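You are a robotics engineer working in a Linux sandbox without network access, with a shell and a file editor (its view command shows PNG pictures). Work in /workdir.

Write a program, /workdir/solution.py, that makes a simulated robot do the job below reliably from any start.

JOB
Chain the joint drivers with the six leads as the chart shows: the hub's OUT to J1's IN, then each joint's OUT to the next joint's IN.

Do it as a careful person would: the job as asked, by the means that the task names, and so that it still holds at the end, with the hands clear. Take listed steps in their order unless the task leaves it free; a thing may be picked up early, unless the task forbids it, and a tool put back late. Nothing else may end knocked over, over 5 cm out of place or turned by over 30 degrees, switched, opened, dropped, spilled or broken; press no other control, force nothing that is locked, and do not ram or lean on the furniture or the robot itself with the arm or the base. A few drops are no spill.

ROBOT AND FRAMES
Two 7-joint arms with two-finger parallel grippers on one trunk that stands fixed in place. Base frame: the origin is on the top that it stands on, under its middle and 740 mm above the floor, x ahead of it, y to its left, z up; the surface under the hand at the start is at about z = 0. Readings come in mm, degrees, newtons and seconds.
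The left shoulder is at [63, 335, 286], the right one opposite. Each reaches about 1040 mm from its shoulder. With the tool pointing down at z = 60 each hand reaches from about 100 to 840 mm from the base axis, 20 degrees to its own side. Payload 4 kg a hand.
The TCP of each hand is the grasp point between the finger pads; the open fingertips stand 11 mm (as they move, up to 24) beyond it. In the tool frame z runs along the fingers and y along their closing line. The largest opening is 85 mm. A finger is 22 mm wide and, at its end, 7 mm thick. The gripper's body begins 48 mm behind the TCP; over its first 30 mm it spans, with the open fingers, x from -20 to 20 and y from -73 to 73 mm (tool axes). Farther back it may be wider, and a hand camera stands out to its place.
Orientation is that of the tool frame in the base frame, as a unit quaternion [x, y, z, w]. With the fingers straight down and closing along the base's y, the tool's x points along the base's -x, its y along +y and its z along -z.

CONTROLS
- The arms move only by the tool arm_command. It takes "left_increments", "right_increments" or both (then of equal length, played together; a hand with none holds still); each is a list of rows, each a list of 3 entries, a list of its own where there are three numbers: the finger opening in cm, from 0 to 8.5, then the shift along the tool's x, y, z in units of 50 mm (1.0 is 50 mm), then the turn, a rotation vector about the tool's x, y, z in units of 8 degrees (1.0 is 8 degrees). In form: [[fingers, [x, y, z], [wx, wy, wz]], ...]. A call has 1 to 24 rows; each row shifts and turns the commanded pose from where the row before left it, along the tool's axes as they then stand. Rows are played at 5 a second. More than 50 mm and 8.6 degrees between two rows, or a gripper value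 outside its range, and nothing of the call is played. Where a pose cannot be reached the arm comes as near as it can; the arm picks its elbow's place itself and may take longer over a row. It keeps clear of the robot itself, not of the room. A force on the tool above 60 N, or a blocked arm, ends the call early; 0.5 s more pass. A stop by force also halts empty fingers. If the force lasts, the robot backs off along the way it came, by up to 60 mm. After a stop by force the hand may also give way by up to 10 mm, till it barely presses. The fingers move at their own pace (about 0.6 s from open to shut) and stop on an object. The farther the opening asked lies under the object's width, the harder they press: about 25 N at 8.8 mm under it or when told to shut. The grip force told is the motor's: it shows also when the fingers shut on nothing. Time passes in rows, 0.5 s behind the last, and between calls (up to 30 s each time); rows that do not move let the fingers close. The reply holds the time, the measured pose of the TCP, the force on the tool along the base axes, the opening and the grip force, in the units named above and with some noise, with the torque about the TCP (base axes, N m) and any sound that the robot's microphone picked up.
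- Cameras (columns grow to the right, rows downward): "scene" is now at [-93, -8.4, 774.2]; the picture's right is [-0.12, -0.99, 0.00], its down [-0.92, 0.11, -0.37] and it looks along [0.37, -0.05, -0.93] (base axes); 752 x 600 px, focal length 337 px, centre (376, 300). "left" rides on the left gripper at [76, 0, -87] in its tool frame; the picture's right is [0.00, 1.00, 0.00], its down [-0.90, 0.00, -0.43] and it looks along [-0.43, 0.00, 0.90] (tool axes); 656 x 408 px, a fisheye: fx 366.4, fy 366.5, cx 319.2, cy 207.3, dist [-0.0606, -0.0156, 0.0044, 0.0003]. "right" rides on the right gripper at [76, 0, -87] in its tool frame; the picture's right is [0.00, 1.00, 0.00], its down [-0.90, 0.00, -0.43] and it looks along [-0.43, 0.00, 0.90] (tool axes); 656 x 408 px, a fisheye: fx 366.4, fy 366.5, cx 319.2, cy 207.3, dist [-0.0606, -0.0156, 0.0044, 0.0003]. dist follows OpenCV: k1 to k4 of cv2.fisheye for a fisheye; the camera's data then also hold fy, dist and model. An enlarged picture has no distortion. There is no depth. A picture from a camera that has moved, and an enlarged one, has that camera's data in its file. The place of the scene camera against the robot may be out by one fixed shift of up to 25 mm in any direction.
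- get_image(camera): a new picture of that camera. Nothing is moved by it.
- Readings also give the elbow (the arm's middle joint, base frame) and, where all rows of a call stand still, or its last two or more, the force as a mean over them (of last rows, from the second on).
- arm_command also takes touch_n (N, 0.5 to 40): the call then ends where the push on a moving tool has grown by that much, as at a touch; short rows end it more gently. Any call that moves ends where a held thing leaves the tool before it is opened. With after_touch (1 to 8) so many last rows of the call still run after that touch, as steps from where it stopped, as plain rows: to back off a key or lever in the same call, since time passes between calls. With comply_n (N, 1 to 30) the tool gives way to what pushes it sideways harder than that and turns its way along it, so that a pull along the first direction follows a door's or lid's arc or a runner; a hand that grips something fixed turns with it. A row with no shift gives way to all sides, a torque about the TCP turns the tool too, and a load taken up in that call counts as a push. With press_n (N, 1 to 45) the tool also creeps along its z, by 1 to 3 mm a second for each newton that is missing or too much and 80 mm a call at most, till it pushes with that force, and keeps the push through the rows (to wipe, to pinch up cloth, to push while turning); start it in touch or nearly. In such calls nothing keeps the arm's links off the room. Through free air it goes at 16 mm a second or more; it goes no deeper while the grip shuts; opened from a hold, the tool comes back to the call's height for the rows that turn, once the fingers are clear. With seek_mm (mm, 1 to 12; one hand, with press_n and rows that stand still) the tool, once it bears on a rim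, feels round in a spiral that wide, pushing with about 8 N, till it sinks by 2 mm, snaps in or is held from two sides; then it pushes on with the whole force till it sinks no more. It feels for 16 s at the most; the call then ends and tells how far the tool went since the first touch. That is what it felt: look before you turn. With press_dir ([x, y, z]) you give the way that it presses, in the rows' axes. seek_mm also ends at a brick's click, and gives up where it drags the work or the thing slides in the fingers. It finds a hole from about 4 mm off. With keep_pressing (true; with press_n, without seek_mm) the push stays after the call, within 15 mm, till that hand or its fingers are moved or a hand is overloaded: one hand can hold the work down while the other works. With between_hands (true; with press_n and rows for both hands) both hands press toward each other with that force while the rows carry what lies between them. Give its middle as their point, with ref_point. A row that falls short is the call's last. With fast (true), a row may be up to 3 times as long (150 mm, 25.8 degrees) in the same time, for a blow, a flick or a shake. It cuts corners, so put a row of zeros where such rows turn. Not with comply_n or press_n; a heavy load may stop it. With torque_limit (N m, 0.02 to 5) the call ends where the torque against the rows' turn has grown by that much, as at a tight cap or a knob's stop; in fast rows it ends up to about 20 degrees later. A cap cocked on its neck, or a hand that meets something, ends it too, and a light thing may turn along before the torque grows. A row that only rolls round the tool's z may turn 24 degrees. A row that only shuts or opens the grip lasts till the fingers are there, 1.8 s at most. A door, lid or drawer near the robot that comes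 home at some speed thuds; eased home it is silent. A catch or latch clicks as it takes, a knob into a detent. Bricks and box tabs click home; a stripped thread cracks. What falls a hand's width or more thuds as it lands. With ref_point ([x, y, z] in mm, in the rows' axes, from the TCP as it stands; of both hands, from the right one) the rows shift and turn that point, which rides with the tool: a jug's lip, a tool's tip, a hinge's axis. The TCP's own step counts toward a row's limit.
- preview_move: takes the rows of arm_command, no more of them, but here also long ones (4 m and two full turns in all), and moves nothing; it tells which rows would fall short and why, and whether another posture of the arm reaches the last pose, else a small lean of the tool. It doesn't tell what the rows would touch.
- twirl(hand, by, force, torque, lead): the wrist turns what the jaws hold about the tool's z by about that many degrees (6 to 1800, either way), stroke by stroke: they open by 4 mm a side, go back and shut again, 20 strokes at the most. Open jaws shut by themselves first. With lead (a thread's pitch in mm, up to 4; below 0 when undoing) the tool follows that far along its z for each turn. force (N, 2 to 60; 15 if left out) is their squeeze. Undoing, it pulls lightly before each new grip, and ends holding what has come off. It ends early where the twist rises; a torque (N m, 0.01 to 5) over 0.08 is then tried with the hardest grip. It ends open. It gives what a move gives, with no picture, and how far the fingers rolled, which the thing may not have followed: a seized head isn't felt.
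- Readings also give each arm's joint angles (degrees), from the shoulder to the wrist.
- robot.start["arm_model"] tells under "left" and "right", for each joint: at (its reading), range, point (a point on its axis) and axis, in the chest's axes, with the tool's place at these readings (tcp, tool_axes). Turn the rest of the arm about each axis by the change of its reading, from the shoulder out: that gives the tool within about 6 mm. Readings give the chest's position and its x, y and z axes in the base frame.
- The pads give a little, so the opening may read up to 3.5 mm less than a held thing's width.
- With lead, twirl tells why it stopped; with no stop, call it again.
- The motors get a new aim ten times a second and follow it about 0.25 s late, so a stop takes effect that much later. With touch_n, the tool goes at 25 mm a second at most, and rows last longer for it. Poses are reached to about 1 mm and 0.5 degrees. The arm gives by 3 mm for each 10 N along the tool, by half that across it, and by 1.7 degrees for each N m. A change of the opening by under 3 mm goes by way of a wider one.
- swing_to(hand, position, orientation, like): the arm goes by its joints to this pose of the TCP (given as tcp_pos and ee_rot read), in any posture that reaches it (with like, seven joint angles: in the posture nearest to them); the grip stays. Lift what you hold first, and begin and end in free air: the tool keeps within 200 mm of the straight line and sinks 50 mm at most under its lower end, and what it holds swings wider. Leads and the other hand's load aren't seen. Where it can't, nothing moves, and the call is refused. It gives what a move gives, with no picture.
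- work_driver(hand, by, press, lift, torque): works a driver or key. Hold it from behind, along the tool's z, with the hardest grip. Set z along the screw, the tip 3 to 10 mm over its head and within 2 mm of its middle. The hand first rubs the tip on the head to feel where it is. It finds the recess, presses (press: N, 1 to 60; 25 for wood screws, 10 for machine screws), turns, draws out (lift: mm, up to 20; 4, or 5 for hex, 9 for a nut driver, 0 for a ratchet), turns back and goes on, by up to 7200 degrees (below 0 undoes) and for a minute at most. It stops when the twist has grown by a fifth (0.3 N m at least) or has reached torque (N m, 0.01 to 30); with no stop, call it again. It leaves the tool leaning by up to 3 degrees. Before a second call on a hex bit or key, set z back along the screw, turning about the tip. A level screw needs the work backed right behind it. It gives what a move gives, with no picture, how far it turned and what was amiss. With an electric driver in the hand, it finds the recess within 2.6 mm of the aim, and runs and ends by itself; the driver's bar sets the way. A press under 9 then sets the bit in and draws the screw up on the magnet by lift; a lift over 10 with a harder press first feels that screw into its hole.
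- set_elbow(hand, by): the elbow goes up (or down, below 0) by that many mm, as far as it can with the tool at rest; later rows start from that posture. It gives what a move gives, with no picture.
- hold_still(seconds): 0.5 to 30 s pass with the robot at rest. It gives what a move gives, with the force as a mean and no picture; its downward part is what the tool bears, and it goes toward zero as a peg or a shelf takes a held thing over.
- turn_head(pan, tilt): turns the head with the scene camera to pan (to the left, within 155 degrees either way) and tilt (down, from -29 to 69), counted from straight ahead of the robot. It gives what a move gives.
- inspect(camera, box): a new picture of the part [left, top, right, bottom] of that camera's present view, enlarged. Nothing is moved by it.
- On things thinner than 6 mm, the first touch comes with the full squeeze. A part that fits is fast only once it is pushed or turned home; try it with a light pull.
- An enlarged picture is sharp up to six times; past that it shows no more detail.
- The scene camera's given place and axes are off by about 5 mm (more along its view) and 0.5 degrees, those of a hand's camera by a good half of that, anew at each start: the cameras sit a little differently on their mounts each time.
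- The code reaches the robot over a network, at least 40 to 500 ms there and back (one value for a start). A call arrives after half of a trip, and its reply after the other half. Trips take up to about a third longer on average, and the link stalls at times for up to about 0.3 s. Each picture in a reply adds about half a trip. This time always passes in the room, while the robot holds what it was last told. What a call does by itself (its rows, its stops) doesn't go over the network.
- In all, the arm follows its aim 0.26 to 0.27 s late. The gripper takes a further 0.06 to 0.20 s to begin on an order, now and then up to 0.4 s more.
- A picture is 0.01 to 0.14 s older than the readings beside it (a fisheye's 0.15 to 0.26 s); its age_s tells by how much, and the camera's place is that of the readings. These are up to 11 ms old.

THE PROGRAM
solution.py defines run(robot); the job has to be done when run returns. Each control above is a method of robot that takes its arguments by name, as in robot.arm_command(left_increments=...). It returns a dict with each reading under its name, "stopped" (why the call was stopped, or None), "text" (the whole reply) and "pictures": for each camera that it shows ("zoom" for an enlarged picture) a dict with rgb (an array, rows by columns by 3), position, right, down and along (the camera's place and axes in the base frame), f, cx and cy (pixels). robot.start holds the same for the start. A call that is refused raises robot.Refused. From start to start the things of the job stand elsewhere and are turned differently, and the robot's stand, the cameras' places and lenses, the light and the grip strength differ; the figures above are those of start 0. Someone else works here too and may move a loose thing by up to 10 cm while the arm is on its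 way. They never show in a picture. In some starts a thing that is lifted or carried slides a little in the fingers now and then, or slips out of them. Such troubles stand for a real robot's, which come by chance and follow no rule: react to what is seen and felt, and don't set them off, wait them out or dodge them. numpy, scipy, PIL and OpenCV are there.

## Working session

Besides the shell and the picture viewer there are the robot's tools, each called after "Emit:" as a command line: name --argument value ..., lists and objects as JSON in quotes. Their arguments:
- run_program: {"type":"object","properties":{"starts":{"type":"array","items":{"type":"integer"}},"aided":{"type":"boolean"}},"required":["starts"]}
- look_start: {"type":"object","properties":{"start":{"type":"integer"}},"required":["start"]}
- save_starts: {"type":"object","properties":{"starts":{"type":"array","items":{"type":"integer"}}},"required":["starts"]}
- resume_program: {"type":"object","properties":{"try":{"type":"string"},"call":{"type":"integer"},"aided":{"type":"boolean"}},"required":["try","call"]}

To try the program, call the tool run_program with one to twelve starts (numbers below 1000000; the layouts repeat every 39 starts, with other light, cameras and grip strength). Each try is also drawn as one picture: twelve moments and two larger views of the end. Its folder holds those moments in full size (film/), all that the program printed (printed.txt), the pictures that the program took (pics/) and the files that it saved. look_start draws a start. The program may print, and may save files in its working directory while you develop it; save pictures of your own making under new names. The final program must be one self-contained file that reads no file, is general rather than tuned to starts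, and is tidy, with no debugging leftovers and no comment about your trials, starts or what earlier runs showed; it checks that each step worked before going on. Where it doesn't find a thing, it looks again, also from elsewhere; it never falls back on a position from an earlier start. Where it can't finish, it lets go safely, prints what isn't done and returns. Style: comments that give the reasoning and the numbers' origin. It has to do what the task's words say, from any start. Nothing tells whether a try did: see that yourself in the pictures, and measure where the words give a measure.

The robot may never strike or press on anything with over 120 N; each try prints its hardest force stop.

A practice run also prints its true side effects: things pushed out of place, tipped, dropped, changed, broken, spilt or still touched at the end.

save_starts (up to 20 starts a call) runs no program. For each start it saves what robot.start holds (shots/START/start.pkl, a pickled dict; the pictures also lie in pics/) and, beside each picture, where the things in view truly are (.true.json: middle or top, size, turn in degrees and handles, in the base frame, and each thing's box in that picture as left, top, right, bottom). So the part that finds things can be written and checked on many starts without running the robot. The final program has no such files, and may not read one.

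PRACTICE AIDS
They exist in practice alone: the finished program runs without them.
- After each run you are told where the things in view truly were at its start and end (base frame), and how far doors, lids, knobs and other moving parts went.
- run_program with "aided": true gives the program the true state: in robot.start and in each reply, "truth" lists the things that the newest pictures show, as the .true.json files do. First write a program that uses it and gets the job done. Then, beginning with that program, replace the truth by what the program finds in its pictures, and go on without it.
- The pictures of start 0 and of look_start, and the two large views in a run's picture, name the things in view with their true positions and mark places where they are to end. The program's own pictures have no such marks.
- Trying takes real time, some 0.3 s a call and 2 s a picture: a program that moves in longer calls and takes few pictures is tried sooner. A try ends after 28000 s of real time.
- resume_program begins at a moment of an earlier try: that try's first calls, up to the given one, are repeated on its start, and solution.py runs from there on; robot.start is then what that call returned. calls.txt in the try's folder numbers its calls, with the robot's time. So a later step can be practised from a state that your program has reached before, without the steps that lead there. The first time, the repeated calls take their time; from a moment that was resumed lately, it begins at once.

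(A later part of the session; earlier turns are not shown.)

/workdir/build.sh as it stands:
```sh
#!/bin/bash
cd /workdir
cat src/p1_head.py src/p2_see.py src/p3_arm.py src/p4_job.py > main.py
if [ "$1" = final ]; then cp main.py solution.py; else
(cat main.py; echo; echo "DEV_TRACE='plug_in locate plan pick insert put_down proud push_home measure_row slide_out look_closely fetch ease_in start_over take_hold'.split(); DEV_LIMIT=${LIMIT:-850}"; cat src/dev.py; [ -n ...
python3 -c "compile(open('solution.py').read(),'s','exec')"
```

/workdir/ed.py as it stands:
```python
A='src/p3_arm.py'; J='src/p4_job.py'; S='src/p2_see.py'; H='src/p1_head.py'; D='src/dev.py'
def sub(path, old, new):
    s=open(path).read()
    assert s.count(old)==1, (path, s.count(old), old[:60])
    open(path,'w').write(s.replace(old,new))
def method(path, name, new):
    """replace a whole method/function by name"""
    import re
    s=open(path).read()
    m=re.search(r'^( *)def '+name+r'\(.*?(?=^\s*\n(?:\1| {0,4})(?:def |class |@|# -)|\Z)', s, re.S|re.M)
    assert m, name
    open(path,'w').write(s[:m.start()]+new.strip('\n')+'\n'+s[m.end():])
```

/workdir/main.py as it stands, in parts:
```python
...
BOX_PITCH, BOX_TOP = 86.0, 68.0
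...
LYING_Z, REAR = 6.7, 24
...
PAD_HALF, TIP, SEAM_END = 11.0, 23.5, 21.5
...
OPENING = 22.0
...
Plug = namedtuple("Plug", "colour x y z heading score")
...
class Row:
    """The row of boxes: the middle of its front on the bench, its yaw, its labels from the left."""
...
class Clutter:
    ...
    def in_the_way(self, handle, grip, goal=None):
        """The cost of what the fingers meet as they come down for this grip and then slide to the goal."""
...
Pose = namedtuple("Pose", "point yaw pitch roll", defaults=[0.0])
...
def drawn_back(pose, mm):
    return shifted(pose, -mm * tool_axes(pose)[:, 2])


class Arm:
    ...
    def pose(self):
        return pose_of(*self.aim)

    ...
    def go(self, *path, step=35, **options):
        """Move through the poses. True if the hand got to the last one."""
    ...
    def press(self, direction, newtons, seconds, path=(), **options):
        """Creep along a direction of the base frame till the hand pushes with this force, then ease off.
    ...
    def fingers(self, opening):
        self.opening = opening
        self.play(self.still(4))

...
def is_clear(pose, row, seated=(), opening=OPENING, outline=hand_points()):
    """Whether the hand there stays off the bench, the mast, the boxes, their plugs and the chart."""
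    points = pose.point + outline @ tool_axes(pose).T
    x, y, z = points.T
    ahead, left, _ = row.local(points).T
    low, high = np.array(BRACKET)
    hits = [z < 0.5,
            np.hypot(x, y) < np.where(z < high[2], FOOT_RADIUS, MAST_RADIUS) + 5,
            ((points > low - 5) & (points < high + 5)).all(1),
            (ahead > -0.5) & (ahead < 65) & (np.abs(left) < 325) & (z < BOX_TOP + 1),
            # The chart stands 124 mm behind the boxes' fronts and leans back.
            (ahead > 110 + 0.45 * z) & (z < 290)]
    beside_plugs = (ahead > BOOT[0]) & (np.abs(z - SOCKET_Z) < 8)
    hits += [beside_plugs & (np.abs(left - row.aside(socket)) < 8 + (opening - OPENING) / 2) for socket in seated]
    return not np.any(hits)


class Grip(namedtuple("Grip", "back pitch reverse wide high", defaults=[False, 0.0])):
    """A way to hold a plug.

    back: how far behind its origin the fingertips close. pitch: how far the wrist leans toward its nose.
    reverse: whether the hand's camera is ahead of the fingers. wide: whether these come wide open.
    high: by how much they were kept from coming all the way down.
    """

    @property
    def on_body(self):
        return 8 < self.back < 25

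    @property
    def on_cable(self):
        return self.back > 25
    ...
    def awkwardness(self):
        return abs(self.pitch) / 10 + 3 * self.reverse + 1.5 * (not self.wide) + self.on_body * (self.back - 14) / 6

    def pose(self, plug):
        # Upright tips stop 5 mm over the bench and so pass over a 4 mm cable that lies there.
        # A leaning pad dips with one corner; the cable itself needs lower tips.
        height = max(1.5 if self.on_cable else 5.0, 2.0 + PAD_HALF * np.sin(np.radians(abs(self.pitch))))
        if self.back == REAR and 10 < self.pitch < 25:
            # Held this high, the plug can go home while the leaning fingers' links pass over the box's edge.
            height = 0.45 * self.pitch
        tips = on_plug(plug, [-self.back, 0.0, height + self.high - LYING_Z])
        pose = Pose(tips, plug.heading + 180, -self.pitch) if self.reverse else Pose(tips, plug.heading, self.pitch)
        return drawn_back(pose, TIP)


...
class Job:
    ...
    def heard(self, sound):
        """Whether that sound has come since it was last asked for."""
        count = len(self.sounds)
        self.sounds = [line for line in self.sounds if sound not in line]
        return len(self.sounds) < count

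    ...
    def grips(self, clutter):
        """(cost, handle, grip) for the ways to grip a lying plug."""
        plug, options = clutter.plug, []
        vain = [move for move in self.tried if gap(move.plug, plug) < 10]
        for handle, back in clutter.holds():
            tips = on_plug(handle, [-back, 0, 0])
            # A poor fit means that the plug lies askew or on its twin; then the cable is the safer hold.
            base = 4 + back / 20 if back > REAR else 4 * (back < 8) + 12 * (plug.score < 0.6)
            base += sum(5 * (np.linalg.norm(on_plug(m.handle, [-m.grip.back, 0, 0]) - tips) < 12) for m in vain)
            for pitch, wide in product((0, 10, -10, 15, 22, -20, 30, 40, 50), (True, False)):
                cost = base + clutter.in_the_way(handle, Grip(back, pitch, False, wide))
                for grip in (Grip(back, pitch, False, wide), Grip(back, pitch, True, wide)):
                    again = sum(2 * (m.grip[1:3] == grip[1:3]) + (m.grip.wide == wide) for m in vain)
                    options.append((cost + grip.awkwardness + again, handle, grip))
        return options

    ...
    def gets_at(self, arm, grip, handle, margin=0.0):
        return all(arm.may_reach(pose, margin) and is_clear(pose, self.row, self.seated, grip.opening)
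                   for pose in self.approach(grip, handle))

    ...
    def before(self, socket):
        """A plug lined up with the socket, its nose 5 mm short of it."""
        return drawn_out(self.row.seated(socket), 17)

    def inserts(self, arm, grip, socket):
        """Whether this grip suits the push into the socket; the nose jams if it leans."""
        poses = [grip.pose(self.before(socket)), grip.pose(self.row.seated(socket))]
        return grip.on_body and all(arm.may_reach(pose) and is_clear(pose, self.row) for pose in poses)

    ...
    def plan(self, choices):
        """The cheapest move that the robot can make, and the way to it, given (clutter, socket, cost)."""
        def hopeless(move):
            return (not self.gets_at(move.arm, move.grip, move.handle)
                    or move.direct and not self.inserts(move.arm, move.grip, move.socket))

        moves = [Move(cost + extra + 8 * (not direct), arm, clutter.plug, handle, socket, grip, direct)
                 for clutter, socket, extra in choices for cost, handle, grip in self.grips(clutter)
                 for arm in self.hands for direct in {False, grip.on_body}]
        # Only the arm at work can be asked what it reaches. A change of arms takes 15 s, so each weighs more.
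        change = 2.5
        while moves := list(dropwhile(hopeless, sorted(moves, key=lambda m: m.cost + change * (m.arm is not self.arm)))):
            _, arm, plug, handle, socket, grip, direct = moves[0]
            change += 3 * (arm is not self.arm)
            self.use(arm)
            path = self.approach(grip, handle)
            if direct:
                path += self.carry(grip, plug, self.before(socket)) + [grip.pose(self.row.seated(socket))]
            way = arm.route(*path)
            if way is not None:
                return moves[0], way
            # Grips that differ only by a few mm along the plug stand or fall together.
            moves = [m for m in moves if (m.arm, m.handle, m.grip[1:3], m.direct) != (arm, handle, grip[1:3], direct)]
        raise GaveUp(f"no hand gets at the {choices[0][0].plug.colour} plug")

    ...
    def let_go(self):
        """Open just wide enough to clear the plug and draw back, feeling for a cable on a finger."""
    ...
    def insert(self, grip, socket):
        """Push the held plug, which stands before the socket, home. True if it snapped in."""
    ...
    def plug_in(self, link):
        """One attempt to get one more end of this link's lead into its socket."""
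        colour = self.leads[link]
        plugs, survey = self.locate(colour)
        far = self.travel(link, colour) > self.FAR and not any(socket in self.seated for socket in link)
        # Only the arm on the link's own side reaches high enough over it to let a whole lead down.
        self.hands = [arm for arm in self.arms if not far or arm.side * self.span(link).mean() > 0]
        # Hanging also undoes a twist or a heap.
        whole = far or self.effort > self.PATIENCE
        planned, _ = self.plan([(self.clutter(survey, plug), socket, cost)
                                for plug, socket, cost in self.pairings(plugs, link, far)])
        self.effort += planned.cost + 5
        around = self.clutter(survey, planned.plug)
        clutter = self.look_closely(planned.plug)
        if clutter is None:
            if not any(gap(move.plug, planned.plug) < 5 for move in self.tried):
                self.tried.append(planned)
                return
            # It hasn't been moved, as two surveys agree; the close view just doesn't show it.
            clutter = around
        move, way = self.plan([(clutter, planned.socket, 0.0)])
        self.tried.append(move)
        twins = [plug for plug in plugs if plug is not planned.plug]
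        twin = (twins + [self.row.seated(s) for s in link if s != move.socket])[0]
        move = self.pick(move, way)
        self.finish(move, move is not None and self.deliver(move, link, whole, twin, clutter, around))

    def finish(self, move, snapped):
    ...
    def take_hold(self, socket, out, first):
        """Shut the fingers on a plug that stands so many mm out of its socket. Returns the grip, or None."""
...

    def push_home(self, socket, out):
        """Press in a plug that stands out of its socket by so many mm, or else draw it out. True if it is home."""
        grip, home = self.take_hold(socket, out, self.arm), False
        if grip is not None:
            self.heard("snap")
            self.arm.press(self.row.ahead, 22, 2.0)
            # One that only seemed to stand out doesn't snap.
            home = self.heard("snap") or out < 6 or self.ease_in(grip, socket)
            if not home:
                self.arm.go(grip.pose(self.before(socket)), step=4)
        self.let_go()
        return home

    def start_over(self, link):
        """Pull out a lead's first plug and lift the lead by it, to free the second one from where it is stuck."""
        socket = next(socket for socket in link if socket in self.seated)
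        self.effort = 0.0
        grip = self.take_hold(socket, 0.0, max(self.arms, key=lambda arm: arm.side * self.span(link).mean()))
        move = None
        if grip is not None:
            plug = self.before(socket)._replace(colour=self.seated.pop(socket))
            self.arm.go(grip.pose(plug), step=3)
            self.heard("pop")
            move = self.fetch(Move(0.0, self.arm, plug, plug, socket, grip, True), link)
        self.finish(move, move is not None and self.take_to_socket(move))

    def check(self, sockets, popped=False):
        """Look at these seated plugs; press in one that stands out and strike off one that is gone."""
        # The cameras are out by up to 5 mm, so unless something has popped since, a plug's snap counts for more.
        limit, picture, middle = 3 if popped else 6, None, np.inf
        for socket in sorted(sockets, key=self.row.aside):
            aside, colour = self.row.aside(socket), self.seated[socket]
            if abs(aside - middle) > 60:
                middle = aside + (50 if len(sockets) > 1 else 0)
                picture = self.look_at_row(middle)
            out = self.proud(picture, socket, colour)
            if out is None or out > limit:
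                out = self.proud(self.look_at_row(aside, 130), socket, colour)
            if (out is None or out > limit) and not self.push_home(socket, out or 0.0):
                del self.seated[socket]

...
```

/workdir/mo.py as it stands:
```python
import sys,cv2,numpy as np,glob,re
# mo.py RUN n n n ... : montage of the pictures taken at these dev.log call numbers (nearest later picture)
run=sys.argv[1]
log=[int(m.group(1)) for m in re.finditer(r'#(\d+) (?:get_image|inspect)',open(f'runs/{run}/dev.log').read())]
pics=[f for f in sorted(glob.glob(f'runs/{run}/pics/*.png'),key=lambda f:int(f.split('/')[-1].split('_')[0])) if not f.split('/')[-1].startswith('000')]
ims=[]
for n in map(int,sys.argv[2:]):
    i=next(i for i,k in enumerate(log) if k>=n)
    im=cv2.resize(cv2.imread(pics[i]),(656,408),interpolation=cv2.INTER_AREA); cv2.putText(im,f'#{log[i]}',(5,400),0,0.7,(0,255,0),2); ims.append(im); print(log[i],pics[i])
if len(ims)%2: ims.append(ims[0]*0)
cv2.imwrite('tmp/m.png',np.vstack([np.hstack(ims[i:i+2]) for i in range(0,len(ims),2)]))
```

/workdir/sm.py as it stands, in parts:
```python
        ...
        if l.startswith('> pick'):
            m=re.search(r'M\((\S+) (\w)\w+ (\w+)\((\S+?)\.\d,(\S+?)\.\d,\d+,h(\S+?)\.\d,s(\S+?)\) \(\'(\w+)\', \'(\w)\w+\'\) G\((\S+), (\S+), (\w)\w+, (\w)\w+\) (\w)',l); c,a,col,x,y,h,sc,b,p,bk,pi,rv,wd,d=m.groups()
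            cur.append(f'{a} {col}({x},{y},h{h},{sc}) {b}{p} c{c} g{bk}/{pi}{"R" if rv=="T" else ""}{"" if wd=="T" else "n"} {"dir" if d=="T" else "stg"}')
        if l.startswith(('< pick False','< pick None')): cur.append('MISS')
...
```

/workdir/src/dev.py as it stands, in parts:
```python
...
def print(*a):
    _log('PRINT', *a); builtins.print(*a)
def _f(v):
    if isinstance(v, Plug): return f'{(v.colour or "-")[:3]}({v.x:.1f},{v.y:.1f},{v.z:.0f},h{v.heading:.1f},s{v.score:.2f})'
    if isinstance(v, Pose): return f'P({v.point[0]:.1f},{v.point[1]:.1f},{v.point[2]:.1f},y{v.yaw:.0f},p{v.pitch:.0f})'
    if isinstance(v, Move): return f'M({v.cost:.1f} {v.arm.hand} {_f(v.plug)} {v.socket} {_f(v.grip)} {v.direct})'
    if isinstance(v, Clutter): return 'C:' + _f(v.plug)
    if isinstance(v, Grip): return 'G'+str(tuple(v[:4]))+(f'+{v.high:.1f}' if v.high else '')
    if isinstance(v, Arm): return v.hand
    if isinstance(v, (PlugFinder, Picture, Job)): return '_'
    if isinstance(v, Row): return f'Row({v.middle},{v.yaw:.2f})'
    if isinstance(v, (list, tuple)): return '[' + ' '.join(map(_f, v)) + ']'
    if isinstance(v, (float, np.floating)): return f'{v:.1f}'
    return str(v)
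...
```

```bash
cd /workdir; mkdir -p bak/src_028 && cp src/*.py bak/src_028/; python3 sm.py 028_start99,028_start43,028_start91,028_start88,028_start113,028_start86,028_start48 | grep -v "c[0-4]\.[0-9] g[0-9]*/-\?[0-9]*R\?n\? dir in$"; tail -60 runs/028_start99/dev.log | grep -v "arm_c" | cut -c1-220 | head -40; python3 mo.py 028_start99 640 660
```

```text
== 028_start99
0 L59 #55 t81 r whi(96,64,h-4,0.85) HUBO c11.0 g14/30 stg put
2 L144 #110 t172 ~ ~ l whi(108,-5,h-55,0.81) J1I c44.0 g14/40 stg slide(88,-3) put
3 L189 #140 t228 ~ ~ ~ ~ l whi(87,-5,h-62,0.83) J1I c109.7 g-12/30n stg touch#173 MISS
4 L236 #175 t287 ~ ~ ~ ~ ~ ~ r whi(87,-5,h-62,0.81) J1I c40.2 g125/-10 stg slide(95,12)
5 L295 #220 t368 START-OVER ~ ~ POP#235 FETCH in
7 L391 #289 t500 l blu(113,-25,h34,0.99) J2I c15.2 g24/40n stg put
9 L481 #349 t587 l blu(206,-92,h-11,0.96) J1O c9.2 g14/-10Rn dir touch#370 high+3.6 ->stg put touch#374
10 L522 #377 t627 l blu(139,-128,h-61,0.81) J1O c22.6 g65/15 stg slide(156,-81)
11 L561 #402 t662 l blu(153,-87,h-63,0.88) J1O c12.0 g-12/0 stg touch#415 seek high+0.7 put
12 L598 #425 t698 l blu(144,-109,h-59,0.85) J1O c10.6 g14/0Rn dir touch#445 high+2.5 in
16 L793 #555 t880 l gre(171,-285,h-47,0.90) J3O c17.2 g85/-10 stg touch#617 high+-1.2 slide(153,-238)
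18 L915 #647 t949 ~ ~ ~ ~ ~ ~ PRINT Stopped: no hand gets at the purple plug ~
== 028_start43
8 L428 #296 t524 l pur(85,-210,h2,0.96) J4O c11.0 g14/30 stg put
10 L579 #417 t654 l pur(90,-259,h-75,0.89) J5I c10.0 g14/-20 stg put
11 L623 #448 t708 l pur(115,-220,h-60,0.89) J5I c8.0 g14/0 stg put
12 L667 #478 t758 l pur(137,-236,h-57,0.90) J5I c8.0 g14/0 stg put
14 L794 #574 t887 ~ ~ r red(167,269,h-23,0.85) J6I c5.0 g20/10R dir FETCH
15 L872 #639 t1012 ~ ~ l red(96,-218,h-39,0.91) J5O c8.0 g14/0 stg put
16 L922 #675 t1088 l red(84,-211,h-17,0.94) J5O c16.8 g45/10n stg put
17 L1005 #744 t1154 l red(90,-220,h-19,0.93) J5O c15.2 g45/0 stg put
19 L1154 #862 t1296 l red(157,-119,h31,0.89) J6I c1.0 g14/-10 dir slide(140,-129) EASE in ~ ~ ~
== 028_start91
1 L101 #81 t109 r whi(164,117,h-33,0.91) J1I c0.0 g14/0 dir in PUSH EASE-FAIL POP#141
2 L191 #145 t203 r whi(201,94,h-31,0.91) J1I c2.0 g14/-20 dir in PUSH EASE-FAIL POP#202
3 L281 #209 t296 r whi(205,105,h-29,0.90) J1I c2.5 g17/-20 dir seek seek seek EASE-FAIL NOT-IN
5 L399 #295 t467 r blu(96,61,h-3,0.78) J2I c11.0 g14/30 stg put
7 L494 #360 t554 r blu(94,9,h-3,0.67) J1O c11.1 g14/30 stg touch#382 high+1.1 put touch#386
10 L637 #457 t683 r yel(170,-44,h-47,0.84) J3I c2.7 g24/10 dir seek in
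14 L872 #628 t878 l pur(129,-254,h-64,0.87) J5I c9.0 g14/-10 stg put
15 L915 #658 t913 l pur(137,-236,h-57,0.88) J5I c8.0 g14/0 stg put
17 L1032 #744 t997 ~ ~ r red(132,214,h-18,0.89) J5O c12.0 g-12/0 stg put
18 L1075 #774 t1045 r red(139,197,h0,0.91) J5O c5.4 g24/22n dir FETCH in ~ ~
19 L1150 #830 t1150 l red(163,-132,h32,0.89) J6I c0.3 g14/0 dir in ~ ~ ~
== 028_start88
1 L93 #73 t122 r whi(101,55,h-57,0.89) J1I c15.8 g75/0 stg slide(96,104)
3 L170 #120 t201 r blu(205,70,h-23,0.78) J2I c3.0 g20/-20 dir seek slip#153 EASE-FAIL NOT-IN
4 L223 #158 t280 r blu(177,10,h-29,0.93) J1O c16.5 g55/15 stg slide(170,-8)
5 L266 #187 t319 r blu(204,152,h28,0.79) J2I c2.5 g17/-20 dir seek in
11 L517 #341 t593 l pur(166,-338,h-11,0.92) J4O c12.5 g14/15R stg put
13 L601 #395 t685 l pur(133,-298,h-63,0.88) J5I c16.8 g55/-20 stg slide(123,-281)
14 L644 #425 t722 l pur(121,-281,h-62,0.90) J5I c15.8 g55/-10 stg slide(139,-234)
16 L732 #482 t816 ~ ~ r red(128,201,h-0,0.91) J5O c12.2 g17/-20n stg slide(108,202) FETCH
17 L772 #507 t861 r red(109,202,h0,0.93) J5O c8.5 g17/0 stg FETCH touch#532
18 L813 #534 t929 ~ ~ l red(130,-200,h27,0.89) J5O c3.0 g14/0R dir EASE in
19 L867 #569 t1001 l red(66,-149,h31,0.93) J6I c2.5 g20/0n dir slide(49,-159) in ~ ~ ~
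== 028_start113
2 L152 #114 t178 r blu(89,12,h10,0.53) J2I c23.0 g14/30 stg put touch#137
4 L237 #169 t261 r blu(116,-28,h-51,0.86) J1O c10.2 g14/22 stg put
5 L274 #193 t294 r blu(112,-31,h-53,0.86) J1O c19.2 g20/22 stg put
6 L314 #219 t332 r blu(108,-33,h-54,0.87) J1O c18.7 g3/15Rn stg put
9 L446 #304 t465 ~ ~ l yel(182,-99,h-46,0.82) J3I c5.7 g24/-10R dir in
13 L631 #425 t655 l pur(144,-293,h-57,0.86) J5I c16.8 g55/-20 stg slide(158,-245)
14 L678 #459 t693 l pur(156,-245,h-52,0.91) J5I c9.0 g14/-10 stg put touch#506
16 L788 #538 t776 ~ ~ r red(130,162,h-11,0.82) J5O c12.0 g-12/0 stg put
17 L832 #569 t829 r red(137,145,h0,0.80) J5O c8.9 g17/0 stg FETCH touch#601
18 L880 #603 t902 ~ ~ l red(135,-216,h32,0.88) J5O c3.0 g14/0R dir EASE in
19 L949 #653 t990 l red(54,-149,h47,0.90) J6I c0.0 g14/0 dir in ~ ~ ~
== 028_start86
2 L134 #98 t145 ~ ~ l blu(101,61,h6,0.75) J2I c10.2 g14/22 stg put touch#123
4 L216 #150 t231 l blu(128,-8,h-52,0.86) J1O c13.5 g20/30n stg put touch#173
5 L254 #175 t269 l blu(159,-13,h-46,0.90) J1O c1.5 g17/10 dir in touch#203
6 L305 #209 t316 l yel(113,-30,h15,0.87) J2O c10.2 g14/22 stg put
8 L390 #264 t395 l yel(177,-63,h-48,0.82) J3I c4.0 g14/-10R dir seek in
11 L516 #342 t521 l pur(156,-278,h14,0.92) J4O c6.2 g24/15R dir in
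12 L565 #375 t571 l pur(144,-244,h-58,0.90) J5I c9.0 g14/-10 stg put touch#430
13 L635 #432 t606 l pur(135,-236,h-58,0.90) J5I c8.0 g14/0 stg put
15 L719 #485 t678 ~ ~ r red(194,216,h21,0.92) J5O c14.2 g45/0 stg put
16 L761 #514 t728 r red(144,196,h5,0.93) J5O c5.4 g24/22n dir FETCH in ~ ~
17 L829 #563 t827 l red(153,-130,h40,0.92) J6I c0.0 g14/0 dir in ~ ~ ~
== 028_start48
3 L193 #141 t193 r blu(176,8,h-20,0.86) J1O c15.0 g3/0R stg touch#157 high+3.1 put touch#161
4 L228 #163 t228 r blu(164,39,h-33,0.83) J1O c18.0 g-12/-10n stg put
5 L260 #181 t260 r blu(164,131,h0,0.83) J1O c0.0 g14/0 dir EASE in
6 L310 #212 t306 r yel(163,-5,h-46,0.82) J2O c1.5 g17/10 dir in touch#235
7 L353 #239 t346 ~ ~ l yel(116,-39,h-58,0.84) J3I c10.2 g14/22 stg put
12 L573 #381 t564 l pur(146,-241,h-57,0.91) J5I c8.0 g14/0 stg put
14 L679 #457 t640 ~ ~ r red(89,159,h6,0.95) J5O c16.2 g55/0n stg slide(22,177)
15 L715 #480 t682 r red(29,173,h1,0.92) J5O c18.8 g24/22 dir slide(16,188) FETCH in ~ ~
16 L790 #534 t786 l red(168,-154,h26,0.92) J6I c0.0 g14/0 dir in ~ ~ ~
< pick M(1.0 left gre(147.8,-241.2,7,h-51.0,s0.91) ('J3', 'OUT') G(14, -10, False, True) True)
> insert G(14, -10, False, True) [J3 OUT] 
< insert True
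   #646 preview l every row is in reach
   #648 get_image {'camera': 'left'}
> proud _ [J3 OUT] green 
< proud 1.0
< plug_in None
> plug_in [[J4 OUT] [J5 IN]] 
> locate purple 
   #649 preview l every row is in reach
   #651 get_image {'camera': 'left'}
< locate [[pur(168.1,-441.9,7,h-11.0,s0.90) pur(175.9,-390.6,7,h-10.5,s0.88)] _]
> plan [[C:pur(168.1,-441.9,7,h-11.0,s0.90) [J5 IN] 60.0] [C:pur(175.9,-390.6,7,h-10.5,s0.88) [J4 OUT] 0.0]] 
   #655 t964 swing l  [329.7 600.  379.9] F [-0.1 -0.7  0.3] w 85.1 q [-44   9   1  83   0  88 136]  
   #656 t970 swing r  [229.7   0.1 339.9] F [-0.7  0.3  1.3] w 22.4 q [ 58   9  -5  91   1  81 116]  
   #657 preview r every row is in reach
< plan [M(19.8 right pur(175.9,-390.6,7,h-10.5,s0.88) ('J4', 'OUT') G(75, 40, False, True) False) []]
> look_closely pur(175.9,-390.6,7,h-10.5,s0.88) 
   #659 t977 swing r  [ 329.9 -600.2  380.2] F [ 0.3 -0.8  0.6] w 22.4 q [-45   9   0  83   0  88 135]  
   #660 t982 swing l  [230.   -0.1 340.1] F [-0.2  0.2 -0.1] w 85.1 q [ 57   8  -7  91   1  80 116]  
   #661 preview l every row is in reach
   #665 get_image {'camera': 'left'}
< look_closely C:pur(177.1,-390.7,7,h-11.0,s0.92)
> plan [[C:pur(177.1,-390.7,7,h-11.0,s0.92) [J4 OUT] 0.0]] 
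   #672 t1003 swing l  [330.  599.9 380.2] F [-0.6 -0.1 -0.2] w 85.1 q [-45   9   1  83   0  88 136]  
   #673 t1009 swing r  [230.1   0.  339.7] F [-0.2  1.5  0.8] w 22.4 q [ 59   9  -5  91   1  80 117]  
   #674 preview r right hand would fall short: row 3 (row 3: the arm would meet the robot's body; short by 5.0 mm and 0.0 degrees; no clear posture reaches the last pose from here)
   #675 preview r right hand would fall short: row 5 (row 5: the arm would meet the robot's body; short by 29.0 mm and 0.0 degrees; no clear posture reaches the last pose from here)
   #676 preview r right hand would fall short: row 2, 3 (row 2: the arm would meet the robot's body; short by 11.0 mm and 0.0 degrees; no clear posture reaches the last pose from here)
   #677 preview r right hand would fall short: row 4, 5 (row 4: the arm would meet the robot's body; short by 18.0 mm and 0.0 degrees; no clear posture reaches the last pose from here)
PRINT Stopped: no hand gets at the purple plug
   #681 t1021 swing r  [ 329.8 -599.4  379.7] F [ 0.6  1.3 -0.7] w 22.4 q [-44   9   1  83   0  88 135]  
PRINT Not plugged: J4 OUT, J5 IN, J5 OUT, J6 IN
ROW Row([ 216.2 -110.     0. ],-0.13) [array([-2.1,  2.6,  5. ]), array([-1. , -0.8,  2.9])]
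648 runs/028_start99/pics/701_left.png
665 runs/028_start99/pics/719_left.png
```

View /workdir/tmp/m.png

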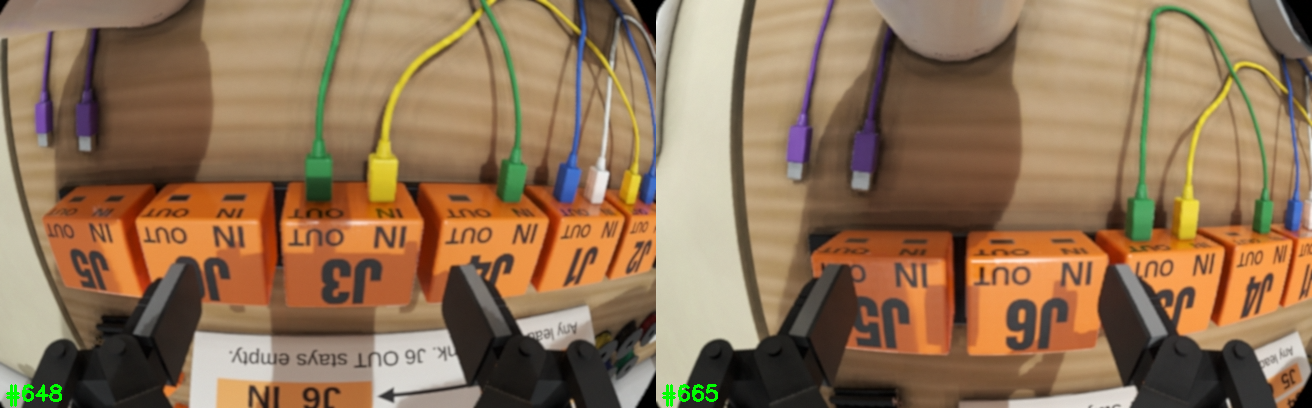

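```bash
cd /workdir && sed -n 125,345p runs/028_start91/dev.log | grep -v "preview\|get_image" | sed 's/ q \[[^]]*\]//' | cut -c1-150 | grep "press_n\|^[<>] \(proud\|push_home\|take_hold\|ease\|insert\|pick\)\|heard"; grep "^ROW" runs/028_start91/dev.log
```

```text
< pick M(0.0 right whi(164.4,117.3,7,h-33.2,s0.91) ('J1', 'IN') G(14, 0, False, True) True)
> insert G(14, 0, False, True) [J1 IN] 
   #105 t143 arm_c r {'press_n': 22} [203.3  93.9  61.5] F [-23.4   0.3   3.6] w 15.0  heard: snap
   #106 t144 arm_c r {'press_n': 1.5} [202.9  94.   61.1] F [-1.1  2.4 -2.2] w 15.0  
< insert True
> proud _ [J1 IN] white 
< proud 7.0
> proud _ [J1 IN] white 
< proud 6.5
> push_home [J1 IN] 6.5 
> take_hold [J1 IN] 6.5 right 
< take_hold G(14, 0, False, False)
   #123 t165 arm_c r {'press_n': 22} [195.7  93.7  61.8] F [-20.5   0.6   3.7] w 14.8  
   #124 t167 arm_c r {'press_n': 1.5} [194.9  94.   61.3] F [-1.6  2.7  0.2] w 14.8  
> ease_in G(14, 0, False, False) [J1 IN] 
   #126 t171 arm_c r {'press_n': 24} [196.8  93.8  61.7] F [-20.2   0.3   3.1] w 14.8  
   #127 t173 arm_c r {'press_n': 1.5} [196.4  93.9  61.1] F [-0.5  2.  -0.4] w 14.8  
   #129 t177 arm_c r {'press_n': 24} [197.8  93.4  59.3] F [-26.6   2.7  -0.6] w 14.8  
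   #130 t179 arm_c r {'press_n': 1.5} [197.2  93.7  58.8] F [-0.9  4.3 -4.3] w 14.8  
   #131 t181 arm_c r {'press_n': 38} [198.   93.6  59.6] F [-37.4   1.    3.1] w 14.8  
   #132 t183 arm_c r {'press_n': 1.5} [197.3  93.9  58.8] F [-1.9  4.2 -3.9] w 14.8  
   #138 t192 arm_c r {'press_n': 24} [197.9  93.8  62.5] F [-23.6   1.6   4.9] w 14.7  
   #139 t194 arm_c r {'press_n': 1.5} [197.   93.7  61.8] F [ 0.6  3.2 -0.5] w 14.7  
< ease_in False
   #141 t196 arm_c r  [186.1  93.3  61.6] F [0.  0.8 2.6] w 14.7  heard: pop
< push_home False
> proud _ [HUB OUT] white 
< proud -0.5
> pick M(2.0 right whi(201.2,94.8,7,h-31.0,s0.91) ('J1', 'IN') G(14, -20, False, True) True) [] 
< pick M(2.0 right whi(201.2,94.8,7,h-31.0,s0.91) ('J1', 'IN') G(14, -20, False, True) True)
> insert G(14, -20, False, True) [J1 IN] 
   #165 t232 arm_c r {'press_n': 22} [193.6  94.2  61.1] F [-21.   -1.9   4.4] w 14.6  heard: snap
   #166 t234 arm_c r {'press_n': 1.5} [193.2  94.3  60.7] F [-2.   1.2 -0.3] w 14.6  
< insert True
> proud _ [J1 IN] white 
< proud 7.0
> proud _ [J1 IN] white 
< proud 6.5
> push_home [J1 IN] 6.5 
> take_hold [J1 IN] 6.5 right 
< take_hold G(14, 0, False, False)
   #183 t254 arm_c r {'press_n': 22} [196.8  94.   62.3] F [-22.9   1.3   5.8] w 14.9  
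   #184 t256 arm_c r {'press_n': 1.5} [196.4  94.2  61.8] F [-0.2  2.5 -0.7] w 14.9  
> ease_in G(14, 0, False, False) [J1 IN] 
   #186 t260 arm_c r {'press_n': 24} [197.9  93.8  62.2] F [-21.3   0.7   4.1] w 14.9  
   #187 t262 arm_c r {'press_n': 1.5} [197.4  94.   61.7] F [-1.7  2.2  0.2] w 14.9  
   #189 t266 arm_c r {'press_n': 24} [199.1  93.8  60. ] F [-26.7   1.3   2.4] w 14.9  
   #190 t268 arm_c r {'press_n': 1.5} [198.2  94.   59.2] F [-0.9  2.8 -4. ] w 14.9  
   #191 t270 arm_c r {'press_n': 38} [199.4  93.7  60.2] F [-36.9   0.2   3.7] w 14.9  
   #192 t272 arm_c r {'press_n': 1.5} [198.3  93.8  59.2] F [-1.3  2.3 -3.5] w 14.9  
   #198 t281 arm_c r {'press_n': 24} [198.   93.8  62.7] F [-23.1  -1.9   3.8] w 14.8  
   #199 t282 arm_c r {'press_n': 1.5} [197.2  94.1  62. ] F [-2.4 -0.2  0.1] w 14.8  
< ease_in False
   #202 t286 arm_c r  [181.5  92.3  62.5] F [-0.1 -0.3  0. ] w 14.8  heard: pop
< push_home False
> proud _ [HUB OUT] white 
< proud 0.5
> pick M(2.5 right whi(205.8,105.4,7,h-29.5,s0.90) ('J1', 'IN') G(17, -20, False, True) True) [] 
< pick M(2.5 right whi(205.8,105.4,7,h-29.5,s0.90) ('J1', 'IN') G(17, -20, False, True) True)
> insert G(17, -20, False, True) [J1 IN] 
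   #234 t328 arm_c r {'press_n': 22} [182.9  94.5  62. ] F [-20.7  -1.7   1.7] w 14.9  
   #235 t330 arm_c r {'press_n': 1.5} [181.7  93.8  61.5] F [-2.9  0.4 -1.6] w 14.9  
   #239 t351 arm_c r {'press_n': 22, 'seek_mm': 4} [182.3  92.4  63.4] F [-7.7 -0.2 -2.1] w 14.9  the right tool went since the first touch: [0.1, -0.
   #240 t353 arm_c r {'press_n': 1.5} [181.9  91.4  64.2] F [-3.6 -0.6 -0.6] w 14.9  
   #244 t373 arm_c r {'press_n': 22, 'seek_mm': 8} [177.1  93.   60.9] F [-7.6  2.7  0.3] w 14.9  the right tool went since the first touch: [0.0, -0.
   #245 t374 arm_c r {'press_n': 1.5} [176.6  90.3  60.8] F [-1.  -0.4 -0.7] w 14.9  
   #251 t397 arm_c r {'press_n': 22, 'seek_mm': 5} [188.8  99.8  65.9] F [-6.4  0.2 -3.1] w 14.9  the right tool went since the first touch: [0.1, 5.6
   #252 t399 arm_c r {'press_n': 1.5} [188.2  99.9  66.8] F [-1.8 -0.5 -0.4] w 14.9  
> ease_in G(17, -20, False, True) [J1 IN] 
   #254 t403 arm_c r {'press_n': 24} [203.1 101.8  67. ] F [-21.    0.9  -1.4] w 14.9  
   #255 t405 arm_c r {'press_n': 1.5} [202.7 100.   69.6] F [-0.1  0.5 -0.5] w 14.9  
   #256 t407 arm_c r {'press_n': 38} [203.7 100.   70. ] F [-38.2  -4.9   5.3] w 14.9  
   #257 t409 arm_c r {'press_n': 1.5} [202.7  99.9  69.4] F [-0.5  0.7 -0.5] w 14.9  
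   #261 t416 arm_c r {'press_n': 24} [201.1  94.5  60.8] F [-24.6  -3.9   0.4] w 0.2  
   #262 t418 arm_c r {'press_n': 1.5} [200.6  94.3  60.7] F [-1.6 -0.2  0.6] w 0.2  
ROW Row([216.5 -10.5   0. ],0.03) [array([1.6, 0.2, 1.2]), array([-5.4,  0.8,  7.5])]
```

```bash
cd /workdir && grep -n "get_image" runs/028_start91/dev.log | sed -n 9,16p; python3 mo.py 028_start91 108 114; grep -h "^< proud" runs/02[6-8]_start*/dev.log | awk '{print $3}' | sort -n | uniq -c | tr '\n' ' '
```

```text
53:   #52 get_image {'camera': 'right'}
59:   #55 get_image {'camera': 'right'}
69:   #61 get_image {'camera': 'right'}
97:   #82 get_image {'camera': 'right'}
107:   #87 get_image {'camera': 'right'}
117:   #93 get_image {'camera': 'right'}
142:   #111 get_image {'camera': 'right'}
147:   #114 get_image {'camera': 'right'}
111 runs/028_start91/pics/134_right.png
114 runs/028_start91/pics/137_right.png
      1 -3.0       1 -1.5      10 -1.0      13 -0.5      42 0.0     108 0.5     236 1.0     165 1.5      64 2.0      29 2.5      16 3.0       1 4.0       1 5.5       2 6.5       2 7.0 
```

View /workdir/tmp/m.png

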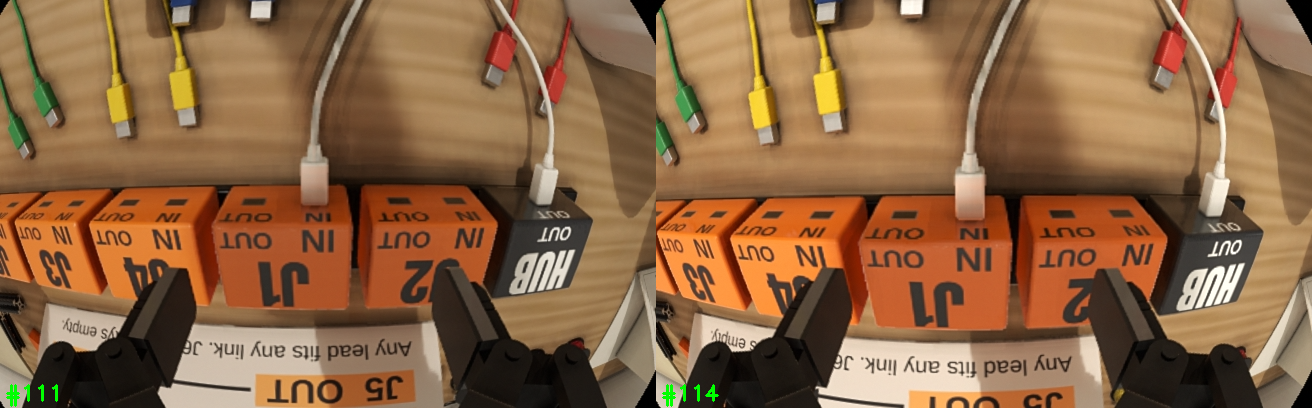

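```bash
cd /workdir && cat > tmp/e2.py <<'EOF'
from ed import *
sub(A,'''class Grip(namedtuple("Grip", "back pitch reverse wide high", defaults=[False, 0.0])):
    """A way to hold a plug.

    back: how far behind its origin the fingertips close. pitch: how far the wrist leans toward its nose.
    reverse: whether the hand's camera is ahead of the fingers. wide: whether these come wide open.
    high: by how much they were kept from coming all the way down.
    """''','''class Grip(namedtuple("Grip", "back pitch reverse roll wide high", defaults=[0, False, 0.0])):
    """A way to hold a plug.

    back: how far behind its origin the fingertips close. pitch: how far the wrist leans toward its nose.
    reverse: whether the hand's camera is ahead of the fingers. roll: how far the wrist leans to the right.
    wide: whether the fingers come wide open. high: by how much they were kept from coming all the way down.
    """''')
sub(A,'''        return abs(self.pitch) / 10 + 3 * self.reverse + 1.5 * (not self.wide) + self.on_body * (self.back - 14) / 6
''','''        return (abs(self.pitch) / 10 + abs(self.roll) + 3 * self.reverse + 1.5 * (not self.wide)
                + self.on_body * (self.back - 14) / 6)
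''')
sub(A,'''        height = max(1.5 if self.on_cable else 5.0, 2.0 + PAD_HALF * np.sin(np.radians(abs(self.pitch))))
''','''        dip = np.sin(np.radians(np.abs([self.pitch, self.roll]))) @ (PAD_HALF, OPENING / 2 + 7)
        height = max(1.5 if self.on_cable else 5.0, 2.0 + dip)
''')
sub(A,'''        pose = Pose(tips, plug.heading + 180, -self.pitch) if self.reverse else Pose(tips, plug.heading, self.pitch)
        return drawn_back(pose, TIP)''','''        way = -1 if self.reverse else 1
        return drawn_back(Pose(tips, plug.heading + 180 * self.reverse, way * self.pitch, way * self.roll), TIP)''')
sub(A,'''            (ahead > -0.5) & (ahead < 65) & (np.abs(left) < 325) & (z < BOX_TOP + 1),
''','''            # The boxes stand on a flat rail, which juts out at both ends.
            (ahead > -0.5) & (ahead < 65) & (np.abs(left) < np.where(z < 12, 325, 305)) & (z < BOX_TOP + 1),
''')
sub(J,'''                cost = base + clutter.in_the_way(handle, Grip(back, pitch, False, wide))
                for grip in (Grip(back, pitch, False, wide), Grip(back, pitch, True, wide)):
''','''                cost = base + clutter.in_the_way(handle, Grip(back, pitch, False, wide=wide))
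                # Only a hand that leans sideways gets at a plug beyond an arm's foot; the plug tilts to fit it.
                rolls = (0, -10, 10, -18, 18) if back < 15 and not wide else (0,)
                for grip in (Grip(back, pitch, reverse, roll, wide) for reverse in (False, True) for roll in rolls):
''')
sub(J,"return grip.on_body and all(","return grip.on_body and not grip.roll and all(")
sub(J,'''            moves = [m for m in moves if (m.arm, m.handle, m.grip[1:3], m.direct) != (arm, handle, grip[1:3], direct)]
''','''            moves = [m for m in moves if abs(m.grip.back - grip.back) > 10
                     or (m.arm, m.handle, m.grip[1:4], m.direct) != (arm, handle, grip[1:4], direct)]
''')
sub(J,'''        move, way = self.plan([(clutter, planned.socket, 0.0)])
''','''        try:
            move, way = self.plan([(clutter, planned.socket, 0.0)])
        except GaveUp:
            # The survey showed more of the cable.
            clutter = around
            move, way = self.plan([(clutter, planned.socket, 0.0)])
''')
method(J,'push_home','''
    def push_home(self, socket, out):
        """Press in a plug that stands out of its socket by so many mm. True if it is home."""
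        grip, home = self.take_hold(socket, out, self.arm), False
        if grip is not None:
            self.heard("snap")
            self.arm.press(self.row.ahead, 22, 2.0)
            # One that only seemed to stand out doesn't snap. If in doubt it is drawn out and put in anew.
            home = self.heard("snap") or out < 6
            if not home:
                self.draw_out(grip, socket)
                home = self.insert(grip, socket)
        self.let_go()
        return home

    def draw_out(self, grip, socket):
        self.arm.go(grip.pose(self.before(socket)), step=3)
        # This pop is no mishap.
        self.heard("pop")
''')
sub(J,'''            self.arm.go(grip.pose(plug), step=3)
            self.heard("pop")
''','''            self.draw_out(grip, socket)
''')
sub(J,'''        # The cameras are out by up to 5 mm, so unless something has popped since, a plug's snap counts for more.
        limit, picture, middle = 3 if popped else 6, None, np.inf''','''        # A white plug mirrors its box and may seem 7 mm out, so unless something has popped, its snap counts for more.
        limit, picture, middle = 3 if popped else 8, None, np.inf''')
sub(D,"return 'G'+str(tuple(v[:4]))+","return 'G'+str((*v[:3],v.wide))+(f'r{v.roll}' if v.roll else '')+")
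sub('sm.py',r"(\w)\w+, (\w)\w+\) (\w)',l); c,a,col,x,y,h,sc,b,p,bk,pi,rv,wd,d=m.groups()",r"(\w)\w+, (\w)\w+\)(\S*) (\w)',l); c,a,col,x,y,h,sc,b,p,bk,pi,rv,wd,ro,d=m.groups()")
sub('sm.py','''{"" if wd=="T" else "n"} ''','''{"" if wd=="T" else "n"}{ro} ''')
EOF
PYTHONPATH=. python3 tmp/e2.py && LIMIT=2000 ./build.sh && cat > tmp/t_roll.py <<'EOF'
import sys; sys.path.insert(0,'/workdir/tmp')
from rp import *
job=Job(R); job.row=Row((216.2,-110),0,"HUB J2 J1 J4 J3 J6 J5".split())
for p in (Plug('purple',177,-390.7,LYING_Z,-11,1),Plug('purple',168,-442,LYING_Z,-11,1)):
  for arm in job.arms:
    print(p.y,arm.hand,[f'{b}/{pi}{"R"*rv}r{ro}' for b in (14,24,3,-12) for pi in (0,10,-10,15,22,-20,30,40) for rv in (0,1) for ro in (0,-10,10,-18,18) if job.gets_at(arm,Grip(b,pi,bool(rv),ro),p)])
for fx,my,ys in ((216.5,-110,range(-280,-481,-20)),(216.5,-10,range(220,381,20))):
  job.row=Row((fx,my),0,"HUB J2 J1 J4 J3 J6 J5".split())
  for h in (-30,0,30):
    print(fx,my,'heading',h,list(ys))
    for x in range(190,89,-20):
        o=''
        for y in ys:
            p=Plug('purple',x,y,LYING_Z,h,1); s=''
            for arm in job.arms:
                ok=lambda rolls: any(job.gets_at(arm,Grip(b,pi,bool(rv),ro),p) for b in (14,3,-12) for pi in (0,10,-10,15,22,30) for rv in (0,1) for ro in rolls)
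                s+= arm.hand[0].upper() if ok((0,)) else arm.hand[0] if ok((-10*arm.side,-18*arm.side)) else '.'
            o+=' '+s
        print(x,o)
EOF
python3 tmp/t_roll.py
```

```text
-390.7 right ['14/22r10', '14/22r18', '14/22Rr18', '24/30r10', '24/30r18']
-390.7 left ['14/10Rr-10', '24/10Rr-10', '24/10Rr-18', '3/0Rr-10']
-442 right ['14/10r18', '14/10Rr18', '14/15r18', '14/15Rr18', '14/22r0', '14/22r10', '14/22r18', '14/22Rr0', '14/22Rr10', '14/22Rr18', '14/30r10', '14/30r18', '14/30Rr10', '14/30Rr18', '14/40r18', '14/40Rr18', '24/22r10', '24/22Rr10', '24/30r10', '24/30r18', '24/30Rr10', '24/30Rr18', '24/40r18', '24/40Rr18', '3/10r18', '3/10Rr18', '3/15r10', '3/15r18', '3/15Rr10', '3/15Rr18', '3/22r10', '3/22r18', '3/22Rr10', '3/22Rr18', '3/30r18', '3/30Rr18', '-12/10r18', '-12/10Rr18', '-12/15r18', '-12/15Rr18', '-12/22r18', '-12/22Rr18', '-12/30r18', '-12/30Rr18']
-442 left ['14/10Rr-18', '24/10Rr-18', '3/0Rr-10', '3/0Rr-18']
216.5 -110 heading -30 [-280, -300, -320, -340, -360, -380, -400, -420, -440, -460, -480]
190  .. .. .. .. .. .. .. .. r. R. R.
170  .L .L .l r. r. r. r. rl rl R. R.
150  .L .L .L rl r. rl rl rl rl Rl Rl
130  .l .l .. .. r. r. r. Rl Rl Rl Rl
110  .l .. .. .. .. r. rl Rl R. R. R.
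90  .. .. .. .. .. r. r. R. R. R. R.
216.5 -110 heading 0 [-280, -300, -320, -340, -360, -380, -400, -420, -440, -460, -480]
190  .L .L .L .L .L .l rl rl rl rl Rl
170  .L .L .L .L .L rl rl rl Rl Rl Rl
150  .L .L .L .L rL rl rl Rl Rl Rl Rl
130  .L .L .l .. r. r. r. rl Rl Rl Rl
110  .L .l .l .. r. r. r. r. rl Rl Rl
90  .l .l .. .. .. .. r. r. r. rl Rl
216.5 -110 heading 30 [-280, -300, -320, -340, -360, -380, -400, -420, -440, -460, -480]
190  .l .. .. .. .. .. r. rl rl rl Rl
170  .L .L .l .l .. .L rL rL rl rl Rl
150  .L .L .L .L .L .L .L rL rL rl rl
130  .L .L .l .. .. .. .. rL rL rl rl
110  .l .l .. .. .. .. .. rL rL rl rl
90  .l .l .. .. .. .. .. .. .. rL rl
216.5 -10 heading -30 [220, 240, 260, 280, 300, 320, 340, 360, 380]
190  r. r. R. R. R. Rl Rl RL RL
170  R. R. R. R. Rl Rl RL RL RL
150  RL R. R. R. Rl Rl Rl RL Rl
130  RL RL RL R. Rl rl Rl .l Rl
110  RL RL R. r. rl .. .. .. ..
90  RL RL R. r. r. .. .. .. ..
216.5 -10 heading 0 [220, 240, 260, 280, 300, 320, 340, 360, 380]
190  R. R. R. R. R. Rl Rl RL rL
170  RL R. R. Rl Rl Rl Rl RL rL
150  RL RL RL Rl Rl Rl Rl RL rL
130  RL R. R. R. rl .l Rl rl rL
110  RL R. R. r. r. r. R. rl rl
90  R. R. r. r. r. .. .. .. ..
216.5 -10 heading 30 [220, 240, 260, 280, 300, 320, 340, 360, 380]
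190  R. R. R. .. .. .l RL RL RL
170  R. R. R. R. R. rl RL RL rL
150  R. R. R. R. R. r. rL rL rL
130  R. R. R. R. r. .. r. rL rL
110  R. R. r. r. .. r. r. r. .l
90  R. r. r. .. .. .. .. .. .l
```

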